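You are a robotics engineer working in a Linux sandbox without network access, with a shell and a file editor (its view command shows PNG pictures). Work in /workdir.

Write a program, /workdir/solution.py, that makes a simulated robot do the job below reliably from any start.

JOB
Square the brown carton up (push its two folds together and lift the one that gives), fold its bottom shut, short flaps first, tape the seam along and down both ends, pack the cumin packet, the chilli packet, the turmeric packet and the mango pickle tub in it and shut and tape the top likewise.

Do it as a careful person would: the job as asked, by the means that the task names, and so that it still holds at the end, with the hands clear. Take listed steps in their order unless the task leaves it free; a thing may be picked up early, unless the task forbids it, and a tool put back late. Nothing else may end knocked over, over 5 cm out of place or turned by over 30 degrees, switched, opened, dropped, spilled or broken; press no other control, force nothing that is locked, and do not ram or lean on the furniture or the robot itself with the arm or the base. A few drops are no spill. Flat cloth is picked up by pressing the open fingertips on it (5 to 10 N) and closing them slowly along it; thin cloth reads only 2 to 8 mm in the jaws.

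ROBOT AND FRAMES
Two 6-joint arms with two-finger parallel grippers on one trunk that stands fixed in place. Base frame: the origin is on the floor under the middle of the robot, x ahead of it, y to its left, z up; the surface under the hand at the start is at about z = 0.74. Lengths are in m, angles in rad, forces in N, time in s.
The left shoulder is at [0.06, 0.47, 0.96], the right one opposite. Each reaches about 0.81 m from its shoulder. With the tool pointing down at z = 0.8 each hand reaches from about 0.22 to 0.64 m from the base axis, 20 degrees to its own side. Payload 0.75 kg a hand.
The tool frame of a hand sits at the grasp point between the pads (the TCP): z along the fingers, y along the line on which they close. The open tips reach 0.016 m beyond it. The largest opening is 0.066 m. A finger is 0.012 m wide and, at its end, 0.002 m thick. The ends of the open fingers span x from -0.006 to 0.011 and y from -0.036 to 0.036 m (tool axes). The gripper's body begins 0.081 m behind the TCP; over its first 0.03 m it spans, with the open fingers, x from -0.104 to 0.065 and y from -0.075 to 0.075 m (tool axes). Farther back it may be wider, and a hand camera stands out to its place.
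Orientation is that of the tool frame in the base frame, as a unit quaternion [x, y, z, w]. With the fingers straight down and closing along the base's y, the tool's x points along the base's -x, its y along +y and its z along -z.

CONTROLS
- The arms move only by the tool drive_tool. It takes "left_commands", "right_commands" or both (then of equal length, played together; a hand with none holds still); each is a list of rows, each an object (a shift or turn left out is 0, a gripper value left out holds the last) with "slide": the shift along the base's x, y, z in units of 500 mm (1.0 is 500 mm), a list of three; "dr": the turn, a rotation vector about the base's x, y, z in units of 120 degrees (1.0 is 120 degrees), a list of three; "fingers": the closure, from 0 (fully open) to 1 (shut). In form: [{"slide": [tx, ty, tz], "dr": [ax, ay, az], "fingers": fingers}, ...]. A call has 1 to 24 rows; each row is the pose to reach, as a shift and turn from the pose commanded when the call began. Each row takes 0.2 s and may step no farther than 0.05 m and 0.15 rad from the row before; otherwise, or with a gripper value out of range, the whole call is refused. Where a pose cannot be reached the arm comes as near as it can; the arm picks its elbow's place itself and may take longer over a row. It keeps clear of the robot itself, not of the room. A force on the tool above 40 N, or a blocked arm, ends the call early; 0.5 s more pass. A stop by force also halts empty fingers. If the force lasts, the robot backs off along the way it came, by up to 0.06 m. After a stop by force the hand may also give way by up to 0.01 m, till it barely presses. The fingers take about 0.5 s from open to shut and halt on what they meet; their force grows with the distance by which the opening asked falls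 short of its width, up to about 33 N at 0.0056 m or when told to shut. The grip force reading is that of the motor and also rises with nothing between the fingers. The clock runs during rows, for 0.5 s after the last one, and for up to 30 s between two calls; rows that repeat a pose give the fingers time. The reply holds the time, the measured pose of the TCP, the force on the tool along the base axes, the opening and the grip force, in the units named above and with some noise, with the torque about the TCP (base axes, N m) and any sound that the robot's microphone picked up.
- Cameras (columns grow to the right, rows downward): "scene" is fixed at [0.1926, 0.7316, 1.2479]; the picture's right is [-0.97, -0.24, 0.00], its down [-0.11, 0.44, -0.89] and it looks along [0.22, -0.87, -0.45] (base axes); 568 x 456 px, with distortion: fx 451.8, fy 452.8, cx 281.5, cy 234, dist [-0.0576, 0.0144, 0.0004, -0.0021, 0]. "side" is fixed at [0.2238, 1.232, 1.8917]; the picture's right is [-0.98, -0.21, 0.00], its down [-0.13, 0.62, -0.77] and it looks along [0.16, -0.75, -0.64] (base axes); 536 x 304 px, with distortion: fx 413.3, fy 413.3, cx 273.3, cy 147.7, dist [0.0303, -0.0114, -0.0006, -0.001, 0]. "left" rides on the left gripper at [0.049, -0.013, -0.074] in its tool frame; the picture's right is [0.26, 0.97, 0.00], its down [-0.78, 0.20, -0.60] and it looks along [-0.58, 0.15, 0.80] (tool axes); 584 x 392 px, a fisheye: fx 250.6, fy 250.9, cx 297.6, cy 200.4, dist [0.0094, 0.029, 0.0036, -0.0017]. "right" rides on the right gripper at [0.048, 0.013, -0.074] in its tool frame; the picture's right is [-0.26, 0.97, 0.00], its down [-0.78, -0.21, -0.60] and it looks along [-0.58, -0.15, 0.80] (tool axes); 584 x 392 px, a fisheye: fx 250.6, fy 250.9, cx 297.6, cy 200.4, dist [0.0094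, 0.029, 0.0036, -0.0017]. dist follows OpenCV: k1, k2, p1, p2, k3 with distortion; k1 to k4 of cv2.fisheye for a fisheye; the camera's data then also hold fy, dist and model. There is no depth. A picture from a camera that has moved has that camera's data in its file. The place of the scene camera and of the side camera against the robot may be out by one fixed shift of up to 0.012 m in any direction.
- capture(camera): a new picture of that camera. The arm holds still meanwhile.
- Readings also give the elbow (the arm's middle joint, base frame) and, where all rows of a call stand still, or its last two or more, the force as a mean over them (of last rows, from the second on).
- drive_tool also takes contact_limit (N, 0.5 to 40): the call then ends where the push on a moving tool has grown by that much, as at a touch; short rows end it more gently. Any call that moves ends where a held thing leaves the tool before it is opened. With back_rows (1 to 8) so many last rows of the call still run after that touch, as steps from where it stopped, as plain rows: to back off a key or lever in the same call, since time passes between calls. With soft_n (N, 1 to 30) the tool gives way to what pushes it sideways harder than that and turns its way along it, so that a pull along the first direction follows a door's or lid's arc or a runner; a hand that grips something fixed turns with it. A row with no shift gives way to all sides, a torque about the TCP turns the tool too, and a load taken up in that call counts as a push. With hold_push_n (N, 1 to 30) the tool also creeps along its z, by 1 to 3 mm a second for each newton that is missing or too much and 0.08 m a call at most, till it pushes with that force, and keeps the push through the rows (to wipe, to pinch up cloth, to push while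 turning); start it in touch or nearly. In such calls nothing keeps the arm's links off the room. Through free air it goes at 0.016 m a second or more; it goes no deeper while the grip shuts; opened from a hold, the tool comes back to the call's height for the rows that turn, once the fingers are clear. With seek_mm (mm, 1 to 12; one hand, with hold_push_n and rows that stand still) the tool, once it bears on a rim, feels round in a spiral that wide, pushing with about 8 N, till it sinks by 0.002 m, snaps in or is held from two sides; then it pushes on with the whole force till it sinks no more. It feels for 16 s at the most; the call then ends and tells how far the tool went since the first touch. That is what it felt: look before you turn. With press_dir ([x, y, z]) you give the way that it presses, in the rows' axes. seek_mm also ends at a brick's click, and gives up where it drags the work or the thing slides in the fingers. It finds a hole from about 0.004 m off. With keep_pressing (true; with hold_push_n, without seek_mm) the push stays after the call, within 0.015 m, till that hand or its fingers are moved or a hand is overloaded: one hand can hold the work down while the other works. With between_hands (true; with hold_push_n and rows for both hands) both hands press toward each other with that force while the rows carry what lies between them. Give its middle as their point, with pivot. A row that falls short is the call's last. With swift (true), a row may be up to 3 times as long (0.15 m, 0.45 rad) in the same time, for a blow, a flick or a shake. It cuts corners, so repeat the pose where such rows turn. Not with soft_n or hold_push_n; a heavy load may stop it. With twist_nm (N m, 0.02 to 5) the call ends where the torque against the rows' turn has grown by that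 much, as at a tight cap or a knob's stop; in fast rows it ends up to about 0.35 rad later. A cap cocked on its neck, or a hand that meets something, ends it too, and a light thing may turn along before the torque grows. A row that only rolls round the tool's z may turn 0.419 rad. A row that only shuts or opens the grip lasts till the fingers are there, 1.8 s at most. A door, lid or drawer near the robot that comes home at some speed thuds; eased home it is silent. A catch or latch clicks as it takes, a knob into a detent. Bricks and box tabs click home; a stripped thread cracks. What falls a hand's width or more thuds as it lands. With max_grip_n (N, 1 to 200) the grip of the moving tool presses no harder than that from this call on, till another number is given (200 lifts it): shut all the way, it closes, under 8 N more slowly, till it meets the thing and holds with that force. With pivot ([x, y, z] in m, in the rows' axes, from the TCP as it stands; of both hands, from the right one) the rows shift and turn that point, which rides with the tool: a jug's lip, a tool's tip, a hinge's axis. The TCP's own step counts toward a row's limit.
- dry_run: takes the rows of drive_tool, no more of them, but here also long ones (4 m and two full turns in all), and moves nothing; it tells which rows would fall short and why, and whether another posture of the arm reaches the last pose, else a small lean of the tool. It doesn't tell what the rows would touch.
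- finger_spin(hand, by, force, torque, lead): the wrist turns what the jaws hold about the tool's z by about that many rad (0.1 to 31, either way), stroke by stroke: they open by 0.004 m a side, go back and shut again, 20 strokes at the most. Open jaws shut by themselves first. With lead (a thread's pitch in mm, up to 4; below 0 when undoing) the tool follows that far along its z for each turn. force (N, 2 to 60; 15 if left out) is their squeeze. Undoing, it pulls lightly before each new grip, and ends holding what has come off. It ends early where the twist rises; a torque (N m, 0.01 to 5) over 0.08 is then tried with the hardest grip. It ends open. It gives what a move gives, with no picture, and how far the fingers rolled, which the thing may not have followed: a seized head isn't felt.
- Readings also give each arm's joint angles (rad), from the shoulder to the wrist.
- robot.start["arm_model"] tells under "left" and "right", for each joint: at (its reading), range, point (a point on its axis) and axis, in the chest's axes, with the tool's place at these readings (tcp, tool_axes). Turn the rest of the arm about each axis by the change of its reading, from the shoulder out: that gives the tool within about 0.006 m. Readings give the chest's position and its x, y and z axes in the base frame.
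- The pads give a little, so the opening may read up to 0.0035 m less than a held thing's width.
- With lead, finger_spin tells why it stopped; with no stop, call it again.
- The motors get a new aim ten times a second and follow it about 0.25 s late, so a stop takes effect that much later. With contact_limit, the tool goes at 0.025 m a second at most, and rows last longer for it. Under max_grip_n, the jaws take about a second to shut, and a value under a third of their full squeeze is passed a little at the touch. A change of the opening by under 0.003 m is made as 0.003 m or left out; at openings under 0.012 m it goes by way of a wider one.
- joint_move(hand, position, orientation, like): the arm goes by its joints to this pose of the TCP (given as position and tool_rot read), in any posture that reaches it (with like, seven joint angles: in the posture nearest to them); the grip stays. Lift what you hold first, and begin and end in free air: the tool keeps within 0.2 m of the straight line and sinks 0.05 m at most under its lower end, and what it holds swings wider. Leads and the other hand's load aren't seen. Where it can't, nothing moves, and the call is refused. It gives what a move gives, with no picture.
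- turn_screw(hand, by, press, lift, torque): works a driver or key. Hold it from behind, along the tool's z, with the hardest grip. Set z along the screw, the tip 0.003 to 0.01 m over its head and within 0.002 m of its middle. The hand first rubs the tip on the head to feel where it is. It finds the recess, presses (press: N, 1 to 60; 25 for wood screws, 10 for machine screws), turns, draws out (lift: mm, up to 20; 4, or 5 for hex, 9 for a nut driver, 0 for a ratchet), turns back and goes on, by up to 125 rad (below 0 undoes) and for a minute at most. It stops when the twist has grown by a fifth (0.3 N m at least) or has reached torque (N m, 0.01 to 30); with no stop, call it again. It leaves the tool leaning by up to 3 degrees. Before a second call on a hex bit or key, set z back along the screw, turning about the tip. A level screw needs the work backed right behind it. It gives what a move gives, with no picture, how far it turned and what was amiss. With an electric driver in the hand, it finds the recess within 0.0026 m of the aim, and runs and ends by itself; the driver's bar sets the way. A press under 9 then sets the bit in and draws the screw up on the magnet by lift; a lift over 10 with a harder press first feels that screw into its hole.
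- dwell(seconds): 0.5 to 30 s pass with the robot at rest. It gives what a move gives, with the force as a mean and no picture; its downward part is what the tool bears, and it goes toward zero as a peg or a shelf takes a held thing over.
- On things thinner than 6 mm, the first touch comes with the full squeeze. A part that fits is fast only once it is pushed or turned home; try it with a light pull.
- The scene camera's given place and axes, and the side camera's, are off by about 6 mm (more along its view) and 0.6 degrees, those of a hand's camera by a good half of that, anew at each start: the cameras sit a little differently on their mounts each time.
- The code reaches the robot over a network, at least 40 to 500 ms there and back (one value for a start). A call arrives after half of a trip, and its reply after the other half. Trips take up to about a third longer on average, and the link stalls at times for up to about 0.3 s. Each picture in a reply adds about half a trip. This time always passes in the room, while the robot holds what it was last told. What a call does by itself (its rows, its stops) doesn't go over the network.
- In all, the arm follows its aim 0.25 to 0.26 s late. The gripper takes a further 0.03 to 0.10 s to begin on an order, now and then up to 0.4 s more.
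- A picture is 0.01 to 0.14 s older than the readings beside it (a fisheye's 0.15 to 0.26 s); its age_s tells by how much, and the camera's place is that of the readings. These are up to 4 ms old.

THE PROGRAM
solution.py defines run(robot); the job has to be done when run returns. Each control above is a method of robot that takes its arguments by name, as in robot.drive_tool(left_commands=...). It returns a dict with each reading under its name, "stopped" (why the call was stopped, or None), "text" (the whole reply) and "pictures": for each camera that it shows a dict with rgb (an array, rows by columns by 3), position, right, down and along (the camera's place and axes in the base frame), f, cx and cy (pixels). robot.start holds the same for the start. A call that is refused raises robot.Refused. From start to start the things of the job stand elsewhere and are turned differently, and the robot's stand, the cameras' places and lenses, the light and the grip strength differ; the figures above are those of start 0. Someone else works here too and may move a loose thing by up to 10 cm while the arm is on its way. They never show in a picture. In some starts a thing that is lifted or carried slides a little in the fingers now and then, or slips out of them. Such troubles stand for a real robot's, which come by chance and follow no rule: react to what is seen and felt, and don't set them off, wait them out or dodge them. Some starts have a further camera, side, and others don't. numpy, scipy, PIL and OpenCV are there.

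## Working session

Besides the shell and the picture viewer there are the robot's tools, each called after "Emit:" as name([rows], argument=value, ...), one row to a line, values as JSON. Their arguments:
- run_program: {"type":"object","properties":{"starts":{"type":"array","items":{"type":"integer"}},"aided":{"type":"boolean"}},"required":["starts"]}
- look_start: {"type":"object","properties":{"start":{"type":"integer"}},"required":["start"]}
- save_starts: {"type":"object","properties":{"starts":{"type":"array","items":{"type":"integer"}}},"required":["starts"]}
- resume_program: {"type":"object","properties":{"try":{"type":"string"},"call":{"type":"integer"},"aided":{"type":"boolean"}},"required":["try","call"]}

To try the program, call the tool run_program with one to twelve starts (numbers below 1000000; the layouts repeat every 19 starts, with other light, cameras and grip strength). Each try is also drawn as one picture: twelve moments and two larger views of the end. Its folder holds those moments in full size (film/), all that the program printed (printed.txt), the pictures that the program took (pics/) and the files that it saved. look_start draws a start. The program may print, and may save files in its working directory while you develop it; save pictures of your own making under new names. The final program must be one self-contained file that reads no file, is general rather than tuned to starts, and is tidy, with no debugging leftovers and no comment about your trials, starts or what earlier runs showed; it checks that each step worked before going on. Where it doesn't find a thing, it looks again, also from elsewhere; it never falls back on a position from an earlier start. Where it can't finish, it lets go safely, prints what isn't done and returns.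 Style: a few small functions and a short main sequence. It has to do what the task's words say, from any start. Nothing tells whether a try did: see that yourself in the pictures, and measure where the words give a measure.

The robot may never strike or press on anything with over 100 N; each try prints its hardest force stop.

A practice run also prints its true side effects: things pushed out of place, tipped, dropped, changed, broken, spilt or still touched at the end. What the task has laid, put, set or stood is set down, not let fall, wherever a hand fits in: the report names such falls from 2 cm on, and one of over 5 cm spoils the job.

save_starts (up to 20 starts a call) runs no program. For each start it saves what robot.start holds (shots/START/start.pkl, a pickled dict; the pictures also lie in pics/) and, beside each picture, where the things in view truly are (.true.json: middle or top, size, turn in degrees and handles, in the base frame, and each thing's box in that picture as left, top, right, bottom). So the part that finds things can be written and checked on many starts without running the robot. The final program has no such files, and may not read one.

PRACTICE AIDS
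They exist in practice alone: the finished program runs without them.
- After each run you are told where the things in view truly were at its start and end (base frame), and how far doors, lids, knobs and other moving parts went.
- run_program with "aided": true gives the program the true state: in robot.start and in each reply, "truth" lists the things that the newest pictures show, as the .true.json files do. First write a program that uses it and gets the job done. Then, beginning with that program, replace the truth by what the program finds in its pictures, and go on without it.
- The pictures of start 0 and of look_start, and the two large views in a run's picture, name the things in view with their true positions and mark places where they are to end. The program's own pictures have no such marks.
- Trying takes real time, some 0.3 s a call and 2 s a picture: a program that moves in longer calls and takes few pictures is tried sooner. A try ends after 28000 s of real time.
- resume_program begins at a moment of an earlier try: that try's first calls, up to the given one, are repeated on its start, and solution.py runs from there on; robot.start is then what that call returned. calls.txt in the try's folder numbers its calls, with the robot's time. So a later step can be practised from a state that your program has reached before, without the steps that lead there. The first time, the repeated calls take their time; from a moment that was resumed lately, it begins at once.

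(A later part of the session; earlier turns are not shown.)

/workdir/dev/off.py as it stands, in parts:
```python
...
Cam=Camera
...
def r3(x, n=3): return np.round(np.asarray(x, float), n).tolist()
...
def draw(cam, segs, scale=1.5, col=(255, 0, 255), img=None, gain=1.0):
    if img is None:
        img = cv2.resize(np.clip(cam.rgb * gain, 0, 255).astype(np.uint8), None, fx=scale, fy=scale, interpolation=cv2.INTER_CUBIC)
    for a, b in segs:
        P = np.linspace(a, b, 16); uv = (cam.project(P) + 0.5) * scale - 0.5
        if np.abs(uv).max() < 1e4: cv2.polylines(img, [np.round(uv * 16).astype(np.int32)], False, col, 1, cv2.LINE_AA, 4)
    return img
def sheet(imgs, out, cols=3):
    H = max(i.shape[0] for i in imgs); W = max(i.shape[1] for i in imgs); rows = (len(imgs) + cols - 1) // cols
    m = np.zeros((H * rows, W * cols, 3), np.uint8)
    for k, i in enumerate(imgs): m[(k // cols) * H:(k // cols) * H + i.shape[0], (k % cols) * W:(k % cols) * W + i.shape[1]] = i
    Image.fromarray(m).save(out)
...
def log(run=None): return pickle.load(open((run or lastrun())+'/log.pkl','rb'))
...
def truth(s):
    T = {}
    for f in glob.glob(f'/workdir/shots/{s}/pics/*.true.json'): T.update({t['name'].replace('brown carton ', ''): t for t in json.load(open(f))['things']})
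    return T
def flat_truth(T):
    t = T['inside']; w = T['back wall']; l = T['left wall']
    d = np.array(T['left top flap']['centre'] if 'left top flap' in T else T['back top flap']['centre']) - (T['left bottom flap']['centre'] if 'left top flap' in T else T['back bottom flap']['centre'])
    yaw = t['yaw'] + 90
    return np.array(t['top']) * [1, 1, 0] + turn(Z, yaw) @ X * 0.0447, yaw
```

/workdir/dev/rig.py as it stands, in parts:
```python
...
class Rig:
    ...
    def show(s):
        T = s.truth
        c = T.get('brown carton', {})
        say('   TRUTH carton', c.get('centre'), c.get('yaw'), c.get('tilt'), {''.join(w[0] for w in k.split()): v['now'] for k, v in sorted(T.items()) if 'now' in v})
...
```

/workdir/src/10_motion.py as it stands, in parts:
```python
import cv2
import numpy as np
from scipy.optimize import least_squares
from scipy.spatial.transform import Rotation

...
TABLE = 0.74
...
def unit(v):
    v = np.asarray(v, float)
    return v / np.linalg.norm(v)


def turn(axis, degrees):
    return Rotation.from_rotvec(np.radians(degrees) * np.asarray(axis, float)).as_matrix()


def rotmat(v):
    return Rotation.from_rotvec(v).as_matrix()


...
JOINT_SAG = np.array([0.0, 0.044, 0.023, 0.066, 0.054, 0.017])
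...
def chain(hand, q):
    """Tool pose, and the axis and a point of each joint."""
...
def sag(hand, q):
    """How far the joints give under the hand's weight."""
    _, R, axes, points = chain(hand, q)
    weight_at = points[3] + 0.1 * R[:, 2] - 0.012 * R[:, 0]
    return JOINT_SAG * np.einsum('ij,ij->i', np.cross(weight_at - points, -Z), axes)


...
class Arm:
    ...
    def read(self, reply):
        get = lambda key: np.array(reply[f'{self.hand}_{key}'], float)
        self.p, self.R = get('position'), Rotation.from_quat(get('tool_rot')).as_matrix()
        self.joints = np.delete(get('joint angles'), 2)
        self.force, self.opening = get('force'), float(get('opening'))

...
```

```bash
cd /workdir; cat > src/20_camera.py <<'E'
# ---------------------------------------------------------------- pictures

class Camera:
    """A picture with the place, axes and lens of the camera that took it."""

    def __init__(self, picture):
        self.rgb, self.p = picture['rgb'], np.array(picture['position'], float)
        self.R = Rotation.from_matrix(np.column_stack([picture[k] for k in ('right', 'down', 'along')])).as_matrix()
        self.f = np.array([picture['f'], picture.get('fy', picture['f'])])
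        self.centre = np.array([picture['cx'], picture['cy']])
        self.k, self.fisheye = np.array(picture.get('dist', np.zeros(5)), float), picture.get('model') == 'fisheye'
        smooth = cv2.GaussianBlur(self.rgb.astype(np.float32), (0, 0), 0.7)
        self.light = smooth.max(2)
        self.tint = -np.diff(np.log(smooth + 4), axis=2)

    def pixels(self, local):
        """Where points, given in the camera's axes, show."""
        k = self.k
        if self.fisheye:
            r = np.hypot(local[..., 0], local[..., 1]) + 1e-12
            angle = np.arctan2(r, local[..., 2])
            xy = local[..., :2] * (angle * np.polyval([*k[3::-1], 1], np.minimum(angle ** 2, 3)) / r)[..., None]
        else:
            x, y = np.moveaxis(local[..., :2] / np.maximum(local[..., 2:], 1e-3), -1, 0)
            r2 = np.minimum(x * x + y * y, 2)
            scale = np.polyval([k[4], k[1], k[0], 1], r2)
            xy = np.stack([x * scale + 2 * k[2] * x * y + k[3] * (r2 + 2 * x * x),
                           y * scale + 2 * k[3] * x * y + k[2] * (r2 + 2 * y * y)], -1)
        return xy * self.f + self.centre

    def project(self, points):
        return self.pixels((np.asarray(points, float) - self.p) @ self.R)

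    def sample(self, image, pixels):
        """Values of an image at a list or grid of pixels, zero beyond its border."""
        grid = np.atleast_3d(np.asarray(pixels, np.float32).T).T.reshape(-1, np.shape(pixels)[-2], 2)
        values = cv2.remap(np.asarray(image, np.float32), grid[..., 0], grid[..., 1], cv2.INTER_LINEAR)
        return values.reshape(np.shape(pixels)[:-1] + np.shape(image)[2:])

    def rays(self, pixels):
        flat = (np.reshape(pixels, (-1, 2)) - self.centre) / self.f
        if self.fisheye:
            angle = r = np.hypot(*flat.T) + 1e-12
            for _ in range(8):
                angle = r / np.polyval([*self.k[3::-1], 1], angle ** 2)
            local = np.column_stack([flat * (np.sin(angle) / r)[:, None], np.cos(angle)])
        else:
            local = np.column_stack([cv2.undistortPoints(flat[:, None], np.eye(3), self.k)[:, 0], np.ones(len(flat))])
        return (unit(local) @ self.R.T).reshape(*np.shape(pixels)[:-1], 3)

    def on_plane(self, pixels, z):
        rays = self.rays(pixels)
        return self.p + rays * ((z - self.p[2]) / rays[..., 2])[..., None]


class Outline:
    """The border of the pixels of one tint in a picture."""

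    def __init__(self, camera, likeness):
        self.camera, self.likeness = camera, likeness
        inside = (likeness > 0).astype(np.uint8)
        rows, columns = np.nonzero(inside > cv2.erode(inside, np.ones((3, 3), np.uint8)))
        soft = cv2.GaussianBlur(np.clip(likeness, -1, 1), (0, 0), 1.2)
        slope = np.column_stack([cv2.Sobel(soft, cv2.CV_32F, *d)[rows, columns] / 8 for d in ((1, 0), (0, 1))])
        steep = np.linalg.norm(slope, axis=1)
        keep = steep > 0.1
        self.normals = -slope[keep] / steep[keep, None]
        beyond = np.clip(soft[rows, columns][keep] / steep[keep], -1.5, 1.5)
        self.points = np.column_stack([columns, rows])[keep] + self.normals * beyond[:, None]

    def match(self, pixels, normals, gate):
        """For each pixel the nearest border point that faces the same way, and whether it lies within the gate."""
        if not len(self.points):
            return pixels, np.zeros(len(pixels), bool)
        far, index = cKDTree(np.hstack([self.points, self.normals * gate * 2])).query(np.hstack([pixels, normals * gate * 2]))
        return self.points[index], far < gate


# ---------------------------------------------------------------- fitting shapes made of blocks

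def block(centre, axes, size):
    """A block as a 3 x 4 array: its half edges and its centre."""
    return np.column_stack([np.asarray(axes) * np.asarray(size) / 2, centre])


def placed(blocks, p, R):
    return R @ blocks + np.outer(p, [0, 0, 0, 1])


def struck(blocks, origin, points):
    """Whether the rays from origin through the points meet a block."""
    inverse = np.linalg.inv(blocks[:, :, :3])
    start = np.einsum('bij,bj->bi', inverse, origin - blocks[:, :, 3])[:, None]
    way = (points - origin) @ inverse.transpose(0, 2, 1) + 1e-12
    near, far = (-np.sign(way) - start) / way, (np.sign(way) - start) / way
    return (np.maximum(near.max(2), 0) < far.min(2)).any(0)


def silhouette(blocks, origin):
    """Points of the blocks' outline as seen from origin: block, place on it, and outward direction."""
    index, spots, along = [], [], []
    for b, axis, one, other in product(range(len(blocks)), range(3), (-1, 1), (-1, 1)):
        count = int(np.linalg.norm(blocks[b, :, axis]) / 0.003)
        spots += [[*np.roll([t, one, other], axis), 1] for t in (np.arange(count) * 2 + 1) / max(count, 1) - 1]
        index, along = index + [b] * count, along + [blocks[b, :, axis]] * count
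    index, spots = np.array(index), np.array(spots)
    points = np.einsum('nij,nj->ni', blocks[index], spots)
    side = unit(np.cross(points - origin, along))
    free = [sum(struck(blocks, origin, points + side * s * d) for d in (0.0004, 0.004)) == 0 for s in (1, -1)]
    keep = free[0] != free[1]
    return index[keep], spots[keep], (side * np.where(free[0], 1, -1)[:, None])[keep]
E
python3 - <<'E'
s=open('/workdir/src/10_motion.py').read()
s=s.replace("import cv2\n","from itertools import product\n\nimport cv2\n",1).replace("from scipy.spatial.transform","from scipy.spatial import cKDTree\nfrom scipy.spatial.transform")
s=s.replace("return v / np.linalg.norm(v)","return v / np.linalg.norm(v, axis=-1, keepdims=True)")
open('/workdir/src/10_motion.py','w').write(s)
E
cat > src/30_carton.py <<'E'


# ---------------------------------------------------------------- the carton's shape

LENGTH, WIDTH, HEIGHT, FLAP, CARD = 0.21, 0.15, 0.101, 0.076, 0.0035


def carton_blocks(corner=90.0, upper=(0, 0, 0, 0), lower=(0, 0, 0, 0)):
    """Walls and flaps about the carton's middle, the seam along x; flaps in the order -y, +x, +y, -x."""
    long, short = X * LENGTH, turn(Z, corner) @ X * WIDTH
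    blocks = []
    for k, (edge, middle) in enumerate(((long, -short / 2), (short, long / 2), (-long, short / 2), (-short, -long / 2))):
        along, size = unit(edge), np.linalg.norm(edge)
        out = np.cross(along, Z)
        middle = middle + out * CARD / 2
        blocks.append(block(middle, np.column_stack([along, out, Z]), (size + CARD, CARD, HEIGHT)))
        for end, angle in ((Z, np.radians(upper[k])), (-Z, np.radians(lower[k]))):
            way = end * np.cos(angle) - out * np.sin(angle)
            hinge = middle + end * (HEIGHT / 2 - 0.004 * (k % 2))
            blocks.append(block(hinge + way * FLAP / 2, np.column_stack([along, np.cross(along, way), way]), (size - 0.005, CARD, FLAP)))
    return np.array(blocks)


def lying_carton(p, yaw, corner=2.0):
    """The carton on its lower long wall, whose middle is at p."""
    R = turn(Z, yaw) @ np.column_stack([-Y, Z, -X])
    return placed(carton_blocks(corner), np.append(p[:2], TABLE + CARD) + R @ turn(Z, corner) @ X * WIDTH / 2, R)
E
cat > dev/cal.py <<'E'
exec(open('/workdir/dev/off.py').read())
def brown(cam, blocks):
    uv = np.mgrid[4:cam.rgb.shape[1]:8, 4:cam.rgb.shape[0]:8].reshape(2, -1).T
    t = cam.tint[uv[:, 1], uv[:, 0]]; ok = struck(blocks, cam.p, cam.p + cam.rays(uv)) & (np.abs(t - [0.22, 0.33]).max(1) < 0.17) & (cam.light[uv[:, 1], uv[:, 0]] > 25)
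    ref = np.median(t[ok], 0); d = cam.tint - ref
    return np.minimum((0.2 - np.maximum(np.abs(d.sum(2)), 1.2 * np.abs(d[..., 0] - d[..., 1]))) / 0.15, (cam.light - 12) / 8).astype(np.float32), ref
def fit6(cam, blocks):
    like, ref = brown(cam, blocks); ol = Outline(cam, like); x = np.zeros(6); sig = np.array([.02] * 3 + [.06] * 3)
    proj = lambda x, P: cam.pixels((P - cam.p - x[:3]) @ (rotmat(x[3:]) @ cam.R))
    for gate in (25, 20, 14, 10, 7, 5, 4, 3, 3):
        i, sp, n = silhouette(blocks, cam.p + x[:3]); P = np.einsum('nij,nj->ni', blocks[i], sp)
        u = proj(x, P); N = unit(proj(x, P + n * 0.0005) - u); m, ok = ol.match(u, N, gate)
        f = lambda x: np.r_[((proj(x, P[ok]) - m[ok]) * N[ok]).sum(1) / (gate / 4), x / sig * 0.5]
        r = least_squares(f, x, loss='soft_l1', x_scale=sig); x = r.x
    C = np.linalg.inv(r.jac.T @ r.jac)
    return x, C, ok, u, r.fun[:-6] * gate / 4, ref, ol
if __name__ == '__main__':
  out = {}
  for s in (4, 1, 7):
    o, yaw = flat_truth(truth(s)); B = lying_carton(o, yaw); ims = []
    for e in log(f'runs/031_start{s}'):
        if 'left_position' in e['o']: last = e['o']
        if not e['cam']: continue
        cam = Cam(e['pic']); x, C, ok, u, res, ref, ol = fit6(cam, B); h = e['cam']
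        p = np.array(last[h + '_position']); dt = x[:3] + rotmat(x[3:]) @ (p - cam.p) - (p - cam.p)
        q = np.delete(last[h + '_joint angles'], 2)
        out.setdefault((s, h), []).append(dict(x=x, C=C, q=q, p=p, cp=cam.p, cR=cam.R, ok=ok.mean(), n=e['n'], F=last[h + '_force']))
        if s == 4: print(s, h[0], r3(q, 1), 'tcp', r3(dt * 1000, 0), 'rot', r3(np.degrees(x[3:]), 1), f'ok {ok.mean():.2f} rms {res.std():.2f} m {res.mean():.2f}', r3(ref, 2), r3(np.sqrt(np.diag(C))[:3].max() * 1000, 1))
        im = draw(cam, [], 0.6, gain=1.3)
        for a, k in zip(u, ok): cv2.circle(im, tuple(np.int32(np.clip(a * 0.6, -999, 999))), 1, (0, 255, 0) if k else (255, 0, 0), -1)
        ims.append(im)
    sheet(ims[::2], f'tmp/c{s}.png', 4)
  pickle.dump(out, open('tmp/cal.pkl', 'wb'))
E
time python3 dev/cal.py | sed 's/\.0,/,/g; s/, /,/g'
```

```text
4 l [0.6,0.6,1.1,0.6,1.6,0.1] tcp [-1,1,-3.0] rot [-3.9,0.4,2.5] ok 0.89 rms 0.46 m -0.03 [0.17,0.38] 1.3
4 l [0.8,-0,2.4,1.3,0.6,-0.5] tcp [6,-1,4.0] rot [-1.2,0.5,4.5] ok 0.89 rms 0.63 m -0.01 [0.17,0.38] 0.9
4 l [1.1,0.2,1.7,0.1,0.6,2.7] tcp [0,-2,4.0] rot [-3.5,1.8,2.3] ok 0.81 rms 0.48 m -0.04 [0.17,0.39] 2.0
4 l [1.3,0.3,1.7,-0.2,0.8,2.3] tcp [-2,-5,4.0] rot [-2.9,2.9,2.1] ok 0.78 rms 0.30 m -0.01 [0.17,0.39] 1.2
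4 l [0.8,0.6,1.1,0.6,1.4,1.9] tcp [-3,-6,5.0] rot [-2.7,0,2.3] ok 0.82 rms 0.43 m -0.04 [0.17,0.38] 1.7
4 l [1.3,0.4,1.7,-0.3,0.8,1.9] tcp [-6,-8,1.0] rot [-2.2,2.7,2.4] ok 0.74 rms 0.66 m -0.01 [0.17,0.38] 1.2
4 l [1,0.3,1.4,0.2,1,2.5] tcp [-2,-6,4.0] rot [-2.8,1.3,1.7] ok 0.88 rms 0.51 m -0.06 [0.17,0.39] 1.7
4 l [1.4,0.2,1.8,-0.4,1,0.5] tcp [-7,-5,1.0] rot [-2.7,3.2,1.8] ok 0.76 rms 0.42 m -0.01 [0.17,0.38] 1.5
4 l [0.8,0.3,1.5,0.3,1.2,-0.7] tcp [1,-1,-3.0] rot [-4.1,1.1,2.0] ok 0.60 rms 0.39 m -0.02 [0.17,0.39] 1.4
4 l [0.7,0.8,0.9,0.8,1.6,1.6] tcp [-6,2,4.0] rot [-4.2,-0.8,2.2] ok 0.80 rms 0.58 m -0.03 [0.17,0.38] 1.5
4 l [1,0,1.9,0.4,0.7,1.2] tcp [1,-8,7.0] rot [-2.7,1.9,3.1] ok 0.91 rms 0.65 m -0.05 [0.17,0.38] 1.3
4 l [1.5,0.7,1,-0.5,1.6,0.4] tcp [-7,-7,-3.0] rot [-1.9,3.3,1.5] ok 0.68 rms 0.60 m -0.02 [0.17,0.38] 2.2
4 l [0.7,0.5,1.4,0.6,1.4,0.2] tcp [1,-2,-1.0] rot [-3.4,0.2,2.8] ok 0.86 rms 0.53 m -0.06 [0.17,0.38] 1.4
4 l [0.9,0.4,1.6,0.2,1,-0.4] tcp [-2,-4,1.0] rot [-3.9,1.7,2.4] ok 0.68 rms 0.31 m 0.00 [0.17,0.39] 1.4
4 l [0.5,0.7,1.4,1,1.4,0.5] tcp [1,-1,0.0] rot [-3,-0.6,3.5] ok 0.79 rms 0.48 m -0.02 [0.17,0.38] 1.1
4 l [1.1,0.5,1,0.1,1.3,2.1] tcp [-5,-9,3.0] rot [-2.6,2.1,1.4] ok 0.82 rms 0.22 m -0.00 [0.17,0.39] 1.5
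4 r [0.9,0.6,0.9,0.3,1.8,0.9] tcp [0,7,-6.0] rot [1.3,-2.1,-2.7] ok 0.81 rms 0.52 m -0.05 [0.17,0.37] 1.7
4 r [0.5,0.6,1.3,0.8,1.4,1.8] tcp [-9,3,-3.0] rot [-1.8,-4,-3.4] ok 0.73 rms 0.80 m -0.04 [0.17,0.38] 1.2
4 r [1,0.6,1.1,-0,1.7,-0.1] tcp [-1,10,-4.0] rot [2.4,-2.2,-1.8] ok 0.74 rms 0.50 m -0.05 [0.16,0.37] 2.3
4 r [0.4,-0.1,2.4,1.2,0.9,-0.2] tcp [-1,-4,-9.0] rot [-2.2,-1.1,-2.4] ok 0.95 rms 0.48 m -0.00 [0.17,0.37] 1.1
4 r [0.7,0.7,1,0.3,1.7,-0.9] tcp [-5,8,-6.0] rot [0.7,-3.2,-2.9] ok 0.62 rms 0.58 m -0.04 [0.17,0.38] 1.6
4 r [1.1,-0,2.1,-0.3,0.7,-0.4] tcp [-7,12,2.0] rot [3.5,-1,-0.1] ok 0.62 rms 0.26 m 0.01 [0.17,0.37] 1.1
4 r [0.8,0.6,0.9,0.4,1.7,1.4] tcp [-2,8,-5.0] rot [0.8,-2.7,-3.0] ok 0.81 rms 0.52 m -0.03 [0.17,0.37] 2.1
4 r [1,0,2,0.3,0.8,0.6] tcp [-3,7,1.0] rot [2.4,-2.3,-1.7] ok 0.78 rms 0.36 m 0.01 [0.17,0.37] 1.1
4 r [1.4,0.4,1.6,-0.6,1.3,0.0] tcp [-8,8,-1.0] rot [4.3,-0.4,1.4] ok 0.64 rms 0.29 m 0.00 [0.16,0.37] 1.8
4 r [1.2,0.5,1.1,-0.1,1.7,0.7] tcp [-6,8,-3.0] rot [3.3,-2.7,-0.8] ok 0.85 rms 0.48 m -0.02 [0.17,0.38] 1.3
4 r [0.7,0.5,1.3,0.5,1.4,0.8] tcp [2,5,-6.0] rot [-0,-2.1,-2.8] ok 0.70 rms 0.36 m -0.02 [0.17,0.37] 1.3
4 r [0.5,0.3,2,1.2,1,0.9] tcp [-1,-2,-9.0] rot [-2.4,-1.2,-2.5] ok 0.75 rms 0.70 m -0.13 [0.17,0.37] 1.1
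4 r [0.9,-0,1.9,0.3,1,0.2] tcp [-2,6,-1.0] rot [2.2,-2.5,-2.1] ok 0.89 rms 0.44 m -0.01 [0.17,0.37] 1.1
4 r [1,0.2,1.6,0.2,1.1,1.8] tcp [-0,7,1.0] rot [2.3,-1.4,-1.8] ok 0.78 rms 0.49 m -0.03 [0.16,0.37] 1.7
4 r [1.6,0.5,1.7,-0.8,1.3,0.1] tcp [0,-71,35.0] rot [7.9,7.6,9.0] ok 0.63 rms 0.86 m 0.01 [0.17,0.37] 2.5
4 r [0.9,0.5,1.1,0.2,1.6,0.4] tcp [-1,6,-6.0] rot [1.6,-2.8,-2.4] ok 0.80 rms 0.44 m -0.03 [0.17,0.37] 1.3Traceback (most recent call last):
  File "/workdir/dev/cal.py", line 20, in <module>
    o, yaw = flat_truth(truth(s)); B = lying_carton(o, yaw); ims = []
             ~~~~~~~~~~^^^^^^^^^^
  File "<string>", line 64, in flat_truth
KeyError: 'back wall'

real	0m31.139s
user	0m30.651s
sys	0m0.415s
```

View /workdir/tmp/c4.png

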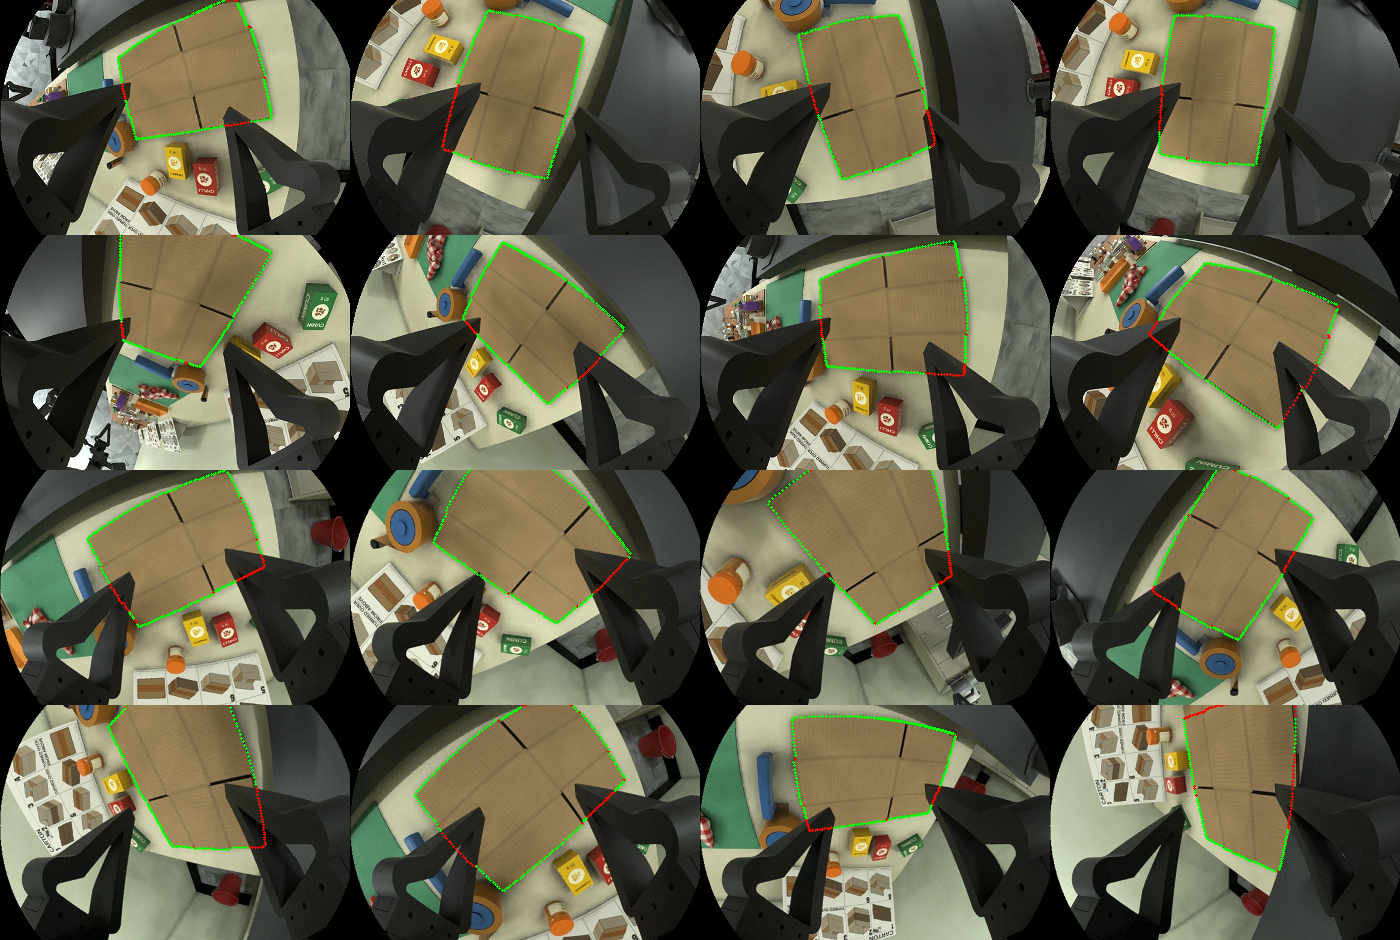

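```bash
cd /workdir; python3 - <<'E'
s=open('dev/off.py').read()
a=s.index("    t = T['inside']; w"); b=s.index("    yaw = t['yaw'] + 90")
open('dev/off.py','w').write(s[:a]+"    t = T['inside']\n"+s[b:])
E
sed -i 's/if s == 4: print/if 0: print/' dev/cal.py; python3 dev/cal.py; cat > dev/cal2.py <<'E'
exec(open('/workdir/dev/off.py').read())
D = pickle.load(open('/workdir/tmp/cal.pkl', 'rb'))
def design(h, d, terms):
    p, R, ax, pt = chain(h, d['q']); J = np.vstack([np.cross(ax, d['cp'] - pt).T, ax.T])
    M = np.block([[R, np.zeros((3, 3))], [np.zeros((3, 3)), R]])
    tau = sag(h, d['q']) / np.maximum(JOINT_SAG, 1e-9)
    cols = [J, M]; sig = [0.05] * 6 + [0.004] * 3 + [0.007] * 3
    if 'flex' in terms: cols.append(J * tau); sig += [0.2] * 6
    if 'lash' in terms: cols.append(J * np.tanh(tau / 0.005)); sig += [0.02] * 6
    if 'dir' in terms: cols.append(J * d['dir']); sig += [0.02] * 6
    return np.hstack(cols), np.array(sig)
for terms in ([], ['flex'], ['lash'], ['dir'], ['flex', 'lash', 'dir']):
  print(terms)
  for (s, h), L in D.items():
    for a, b in zip([L[0]] + L, L): b['dir'] = np.sign(b['q'] - a['q'])
    L = [d for d in L if np.abs(d['x'][:3]).max() < 0.03 and d['ok'] > 0.5]
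    W = [np.linalg.cholesky(np.linalg.inv(d['C'] + np.diag([.001] * 3 + [.002] * 3) ** 2)).T for d in L]
    A = np.vstack([w @ design(h, d, terms)[0] for d, w in zip(L, W)]); y = np.concatenate([w @ d['x'] for d, w in zip(L, W)]); sig = design(h, L[0], terms)[1]
    x = least_squares(lambda x: np.r_[A @ x - y, x / sig], sig * 0, loss='soft_l1', x_scale=sig).x
    res = np.array([d['x'] - design(h, d, terms)[0] @ x for d in L])
    # residual at the carton's place
    at = np.array([r[:3] + np.cross(r[3:], d['cR'][:, 2] * 0.15) for r, d in zip(res, L)])
    print(s, h[0], len(L), f'chi {np.std(A @ x - y):.2f}', 'res', r3(at.std(0) * 1000, 1), r3(np.degrees(res[:, 3:].std(0)), 1), 'dq', r3(np.degrees(x[:6]), 1), 'cam', r3(x[6:9] * 1000, 0), r3(np.degrees(x[9:12]), 1), r3(x[12:], 3) if len(terms) == 1 else '')
E
python3 dev/cal2.py | sed 's/\.0,/,/g; s/, /,/g'
```

```text
[]
4 l 16 chi 2.62 res [1.8,3.8,3.7] [0.6,0.6,0.4] dq [-0.4,-0.4,0.3,3.1,-1.7,0.5] cam [3,1,2.0] [0.3,-0.5,0.0] 
4 r 15 chi 1.95 res [2.3,1.9,1.9] [0.2,0.8,0.3] dq [1,-1.4,1.9,-0.9,-3.9,2.4] cam [-1,1,3.0] [-0.2,-0.3,0.0] 
1 l 16 chi 1.22 res [1.6,0.9,1.7] [0.2,0.4,0.2] dq [0.4,0.7,-0.8,-1.1,0.4,1.5] cam [5,0,-5.0] [0.1,0.2,-0.0] 
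1 r 15 chi 0.92 res [1.3,1,0.6] [0.1,0.3,0.2] dq [0.8,0.1,0.3,-2.2,-0.6,-1.3] cam [-3,-1,1.0] [-0.3,0,-0.0] 
7 l 16 chi 2.80 res [2.5,1.7,1.3] [0.4,0.7,0.7] dq [1.8,0.6,-0.4,-3.8,-1.2,1.8] cam [3,-4,-6.0] [0.2,-0.4,-0.0] 
7 r 15 chi 1.26 res [0.9,1.2,0.9] [0.2,0.3,0.3] dq [0.4,-0.4,0.6,-1,-0.9,-1.6] cam [3,2,-4.0] [0.1,-0.2,-0.0] 
['flex']
4 l 16 chi 2.50 res [1.7,3.5,3.2] [0.8,0.5,0.3] dq [-0.4,-1.5,1.3,3.2,-1.7,0.6] cam [2,0,4.0] [0.2,-0.6,0.0] [-0,0.029,-0.039,0.189,-0.044,-0.001]
4 r 15 chi 1.67 res [2.1,1.8,1.2] [0.2,0.7,0.2] dq [1.1,-3.4,1.1,-0.8,-4.1,2.5] cam [-2,1,4.0] [-0.2,-0.1,0.0] [-0,0.063,0.071,0.126,0.003,0.031]
1 l 16 chi 1.16 res [1.5,0.9,1.7] [0.2,0.4,0.2] dq [0.4,0.6,0.4,-1.1,0.6,1.5] cam [5,1,-5.0] [0.1,0.2,-0.0] [-0,0.004,-0.081,0.005,0.091,0.155]
1 r 15 chi 0.91 res [1.3,1.1,0.7] [0.1,0.3,0.2] dq [0.8,0.3,-0.1,-2.2,-0.6,-1.3] cam [-3,-1,1.0] [-0.3,0,-0.0] [0,-0.005,0.022,-0.008,-0.015,-0.075]
7 l 16 chi 2.53 res [2.8,1.8,1.0] [0.5,0.6,0.7] dq [1.8,-0.7,1,-3.8,-0.9,1.9] cam [3,-4,-3.0] [0.4,-0.3,-0.0] [0,0.033,-0.088,0.166,0.323,-0.056]
7 r 15 chi 1.16 res [0.9,1.2,0.7] [0.2,0.3,0.3] dq [0.4,0.2,0.4,-0.8,-0.8,-1.7] cam [3,2,-3.0] [0.1,-0.3,-0.0] [-0,-0.021,0.016,0.071,-0.064,0.374]
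['lash']
4 l 16 chi 2.53 res [1.7,3.6,3.7] [0.7,0.5,0.3] dq [-0.4,-0.5,0.5,3.2,-1.7,0.6] cam [2,1,3.0] [0.2,-0.6,0.0] [0,-0.001,0.001,0.005,-0.003,-0.002]
4 r 15 chi 1.92 res [2.2,1.6,1.9] [0.2,0.8,0.2] dq [1,-1.2,1.7,-0.8,-4,2.4] cam [-1,1,3.0] [-0.2,-0.2,0.0] [-0,-0.003,0.004,0.003,-0.001,-0.001]
1 l 16 chi 1.20 res [1.6,0.9,1.7] [0.2,0.4,0.2] dq [0.4,0.6,-0.7,-1.1,0.4,1.5] cam [5,0,-5.0] [0.1,0.2,-0.0] [0,0.002,-0.002,0,0,0.001]
1 r 15 chi 0.91 res [1.3,1,0.6] [0.1,0.3,0.2] dq [0.8,0.1,0.3,-2.2,-0.6,-1.3] cam [-3,-1,1.0] [-0.3,0,-0.0] [0,0,0.001,-0,0,-0.001]
7 l 16 chi 2.69 res [2.8,1.8,1.3] [0.4,0.7,0.7] dq [1.8,0.4,-0.4,-3.7,-1.1,1.9] cam [4,-5,-5.0] [0.1,-0.3,-0.0] [0,0.001,-0.001,0.003,0.003,-0.008]
7 r 15 chi 1.16 res [0.9,1.3,0.9] [0.2,0.3,0.3] dq [0.4,-0.3,0.6,-0.9,-0.9,-1.7] cam [3,2,-4.0] [0.1,-0.2,-0.0] [0,-0.001,0.002,0.002,-0.001,0.006]
['dir']
4 l 16 chi 2.39 res [1.9,3.5,3.4] [0.7,0.4,0.3] dq [-0.4,-0.6,0.5,2.9,-1.8,0.5] cam [3,1,2.0] [0.3,-0.4,0.0] [-0.001,-0.001,-0.003,-0.006,-0.002,-0.002]
4 r 15 chi 1.73 res [2.5,1.5,1.8] [0.2,0.7,0.2] dq [1.1,-1.5,2.1,-1,-4.1,2.4] cam [-1,1,3.0] [-0.3,-0.1,0.0] [0.001,0.001,-0.004,-0.004,-0.004,-0.001]
1 l 16 chi 1.20 res [1.6,0.9,1.7] [0.2,0.4,0.2] dq [0.4,0.7,-0.8,-1.1,0.4,1.5] cam [5,0,-5.0] [0.1,0.2,-0.0] [-0.001,-0,-0,-0,-0,-0.0]
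1 r 15 chi 0.89 res [1.2,1,0.7] [0.1,0.3,0.2] dq [0.7,0.1,0.3,-2.2,-0.6,-1.4] cam [-3,-1,1.0] [-0.3,0,-0.0] [0,-0.001,-0.001,-0.001,-0.002,0.0]
7 l 16 chi 2.08 res [2.3,1.6,1.0] [0.3,0.7,0.5] dq [1.7,0.8,-0.6,-3.5,-1.2,1.6] cam [4,-3,-8.0] [0.2,-0.4,-0.0] [-0.003,0,-0.002,-0.005,-0.004,-0.007]
7 r 15 chi 0.95 res [1,1.3,0.9] [0.1,0.3,0.2] dq [0.5,-0.3,0.6,-1,-0.9,-1.5] cam [3,2,-4.0] [0,-0.2,-0.0] [-0,-0,-0.001,-0.003,-0.001,-0.004]
['flex','lash','dir']
4 l 16 chi 2.39 res [1.9,3.3,3.1] [0.8,0.4,0.3] dq [-0.5,-1,1.5,3,-1.8,0.5] cam [3,1,3.0] [0.2,-0.5,0.0] 
4 r 15 chi 1.58 res [2.3,1.7,1.2] [0.2,0.7,0.2] dq [1,-3.4,1.7,-0.9,-4.1,2.4] cam [-2,1,5.0] [-0.2,0,0.0] 
1 l 16 chi 1.11 res [1.5,0.9,1.6] [0.2,0.4,0.2] dq [0.4,0.5,0.5,-1.1,0.6,1.5] cam [5,1,-5.0] [0.1,0.2,-0.0] 
1 r 15 chi 0.83 res [1.3,1.1,0.7] [0.1,0.3,0.1] dq [0.7,0.1,0.4,-2.2,-0.6,-1.4] cam [-3,-1,1.0] [-0.3,0,-0.0] 
7 l 16 chi 1.96 res [2.5,1.9,0.8] [0.3,0.6,0.5] dq [1.7,-0.3,-0.3,-3.6,-1,1.6] cam [4,-4,-5.0] [0.3,-0.3,-0.0] 
7 r 15 chi 0.92 res [1,1.3,0.8] [0.2,0.3,0.2] dq [0.4,-0,0.6,-0.9,-0.8,-1.5] cam [3,2,-4.0] [0.1,-0.3,-0.0] 
```

```bash
cd /workdir; python3 - <<'E'
s=open('dev/cal2.py').read()
s=s.replace("    return np.hstack","""    if 'gain' in terms: cols.append(J * (d['q'] - [0.9, 0.3, 1.5, 0.2, 1.2, 0.8])); sig += [0.05] * 6
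    if 'sin' in terms: cols += [J * np.sin(d['q']), J * np.cos(d['q'])]; sig += [0.03] * 12
    if 'sin2' in terms: cols += [J * np.sin(2*d['q']), J * np.cos(2*d['q'])]; sig += [0.03] * 12
    if 'base' in terms: cols.append(np.block([[np.eye(3), -np.cross(d['cp'] - pt[0], np.eye(3)).T], [np.zeros((3, 3)), np.eye(3)]])); sig += [0.01] * 3 + [0.02] * 3
    if 'len' in terms: cols.append(np.vstack([np.array([unit(pt[2]-pt[1]), unit(pt[3]-pt[2]), ax[1]]).T, np.zeros((3, 3))])); sig += [0.01] * 3
    return np.hstack""")
s=s.replace("([], ['flex'], ['lash'], ['dir'], ['flex', 'lash', 'dir'])","(['gain'], ['sin2'], ['base'], ['len'], ['gain','dir'])")
s=s.replace("'cam', r3(x[6:9] * 1000, 0), r3(np.degrees(x[9:12]), 1), r3(x[12:], 3) if len(terms) == 1 else ''","r3(x[12:]*1000, 0) if len(x)<19 else ''")
open('dev/cal2.py','w').write(s)
E
python3 dev/cal2.py | sed 's/\.0,/,/g; s/, /,/g'
```

```text
['gain']
4 l 16 chi 2.51 res [1.7,3.4,3.3] [0.7,0.5,0.3] dq [-0.5,-1,0.5,3,-1.4,0.6] [9,13,3,-13,4,0.0]
4 r 15 chi 1.44 res [2.2,1.4,1.1] [0.2,0.7,0.1] dq [1,-2.3,2.3,-0.9,-3.5,2.5] [23,17,-4,-13,-12,-1.0]
1 l 16 chi 1.12 res [1.6,1,1.5] [0.2,0.4,0.1] dq [0.5,1.4,-0.9,-1,-0.1,1.5] [-17,-14,-11,2,-5,-1.0]
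1 r 15 chi 0.81 res [1.3,0.9,0.7] [0.1,0.3,0.1] dq [0.7,-0.2,0.4,-2.2,-0.4,-1.3] [8,1,-1,-2,-5,1.0]
7 l 16 chi 2.40 res [2.4,1.7,1.0] [0.4,0.6,0.6] dq [1.7,0.5,-0.2,-3.7,-1.3,1.7] [-9,-9,-15,-12,-17,-4.0]
7 r 15 chi 1.16 res [0.9,1.2,0.7] [0.2,0.3,0.3] dq [0.4,-0.8,0.8,-1,-0.6,-1.5] [12,4,5,-6,1,-2.0]
['sin2']
4 l 16 chi 2.44 res [1.7,3.5,3.4] [0.7,0.5,0.4] dq [-0.2,-1.2,0.8,3,-1.5,0.6] 
4 r 15 chi 1.42 res [2.2,1.5,1.1] [0.2,0.7,0.1] dq [1,-2.3,2.4,-1,-3.6,2.4] 
1 l 16 chi 1.15 res [1.5,0.9,1.6] [0.2,0.4,0.1] dq [0.4,1.3,-0.9,-1,0,1.5] 
1 r 15 chi 0.81 res [1.2,1,0.8] [0.1,0.3,0.1] dq [0.9,-0.1,0.5,-2.2,-0.6,-1.3] 
7 l 16 chi 2.37 res [2.8,1.5,0.8] [0.5,0.6,0.6] dq [1.3,0.4,-0.7,-3.5,-0.6,1.9] 
7 r 15 chi 1.22 res [0.9,1.2,0.7] [0.2,0.3,0.3] dq [0.5,-0.6,0.7,-1,-0.7,-1.5] 
['base']
4 l 16 chi 1.49 res [1.8,1.9,1.5] [0.4,0.6,0.2] dq [-1.9,0.2,-1.3,2.5,-1.3,-1.0] [-18,-1,-2,-4,21,5.0]
4 r 15 chi 1.38 res [2.1,1.3,1.2] [0.1,0.7,0.3] dq [0.3,-0.3,-0.1,-1,-3.4,1.9] [-11,-2,0,-5,7,1.0]
1 l 16 chi 0.92 res [1.5,0.9,0.9] [0.2,0.4,0.2] dq [-0,0.4,-0.6,-1.3,0.4,1.1] [-2,-3,4,-0,13,0.0]
1 r 15 chi 0.90 res [1.2,1,0.6] [0.1,0.3,0.2] dq [0.6,0.3,0.3,-2.3,-0.6,-1.4] [-0,0,-0,4,2,2.0]
7 l 16 chi 2.49 res [2.3,1.7,1.3] [0.4,0.5,0.7] dq [0.9,-0.5,-0.9,-3.7,-0.6,1.2] [-5,-5,-2,17,11,-2.0]
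7 r 15 chi 1.18 res [0.9,1,0.6] [0.2,0.3,0.3] dq [0.5,-1.4,1,-1.1,-0.9,-1.4] [3,0,-2,-6,9,1.0]
['len']
4 l 16 chi 2.04 res [1.9,3,3.0] [0.6,0.5,0.3] dq [-0.5,1.2,-1.7,3.1,-1.5,0.5] [-8,-6,-0.0]
4 r 15 chi 1.50 res [2.4,1,1.1] [0.1,0.7,0.2] dq [0.8,0.2,0.1,-1,-3.8,2.3] [-6,-5,4.0]
1 l 16 chi 1.16 res [1.5,0.9,1.6] [0.2,0.4,0.2] dq [0.5,0.7,-0.6,-1,0.4,1.6] [3,-1,1.0]
1 r 15 chi 0.92 res [1.3,1,0.6] [0.1,0.3,0.2] dq [0.8,0.1,0.3,-2.2,-0.6,-1.3] [-1,0,-0.0]
7 l 16 chi 2.72 res [2.4,1.8,1.3] [0.4,0.7,0.7] dq [1.4,0.7,-0.5,-3.9,-1.1,1.5] [1,-1,-4.0]
7 r 15 chi 1.24 res [0.9,1.2,0.6] [0.2,0.3,0.3] dq [0.6,-0.6,0.8,-1,-0.9,-1.4] [-1,2,-2.0]
['gain','dir']
4 l 16 chi 2.34 res [2,3.2,3.4] [0.7,0.4,0.4] dq [-0.6,-1.2,0.7,2.9,-1.4,0.5] 
4 r 15 chi 1.39 res [2.2,1.3,1.1] [0.2,0.7,0.2] dq [0.9,-2.3,2.4,-0.9,-3.7,2.4] 
1 l 16 chi 1.10 res [1.6,0.9,1.5] [0.2,0.4,0.1] dq [0.5,1.5,-0.9,-1,-0.2,1.5] 
1 r 15 chi 0.77 res [1.3,0.9,0.7] [0.1,0.3,0.1] dq [0.7,-0.2,0.4,-2.2,-0.5,-1.3] 
7 l 16 chi 2.03 res [2.4,1.8,0.8] [0.3,0.7,0.5] dq [1.7,0.8,-0.2,-3.5,-1.5,1.5] 
7 r 15 chi 0.89 res [1,1.3,0.7] [0.1,0.3,0.2] dq [0.3,-0.9,0.8,-0.9,-0.5,-1.5] 
```

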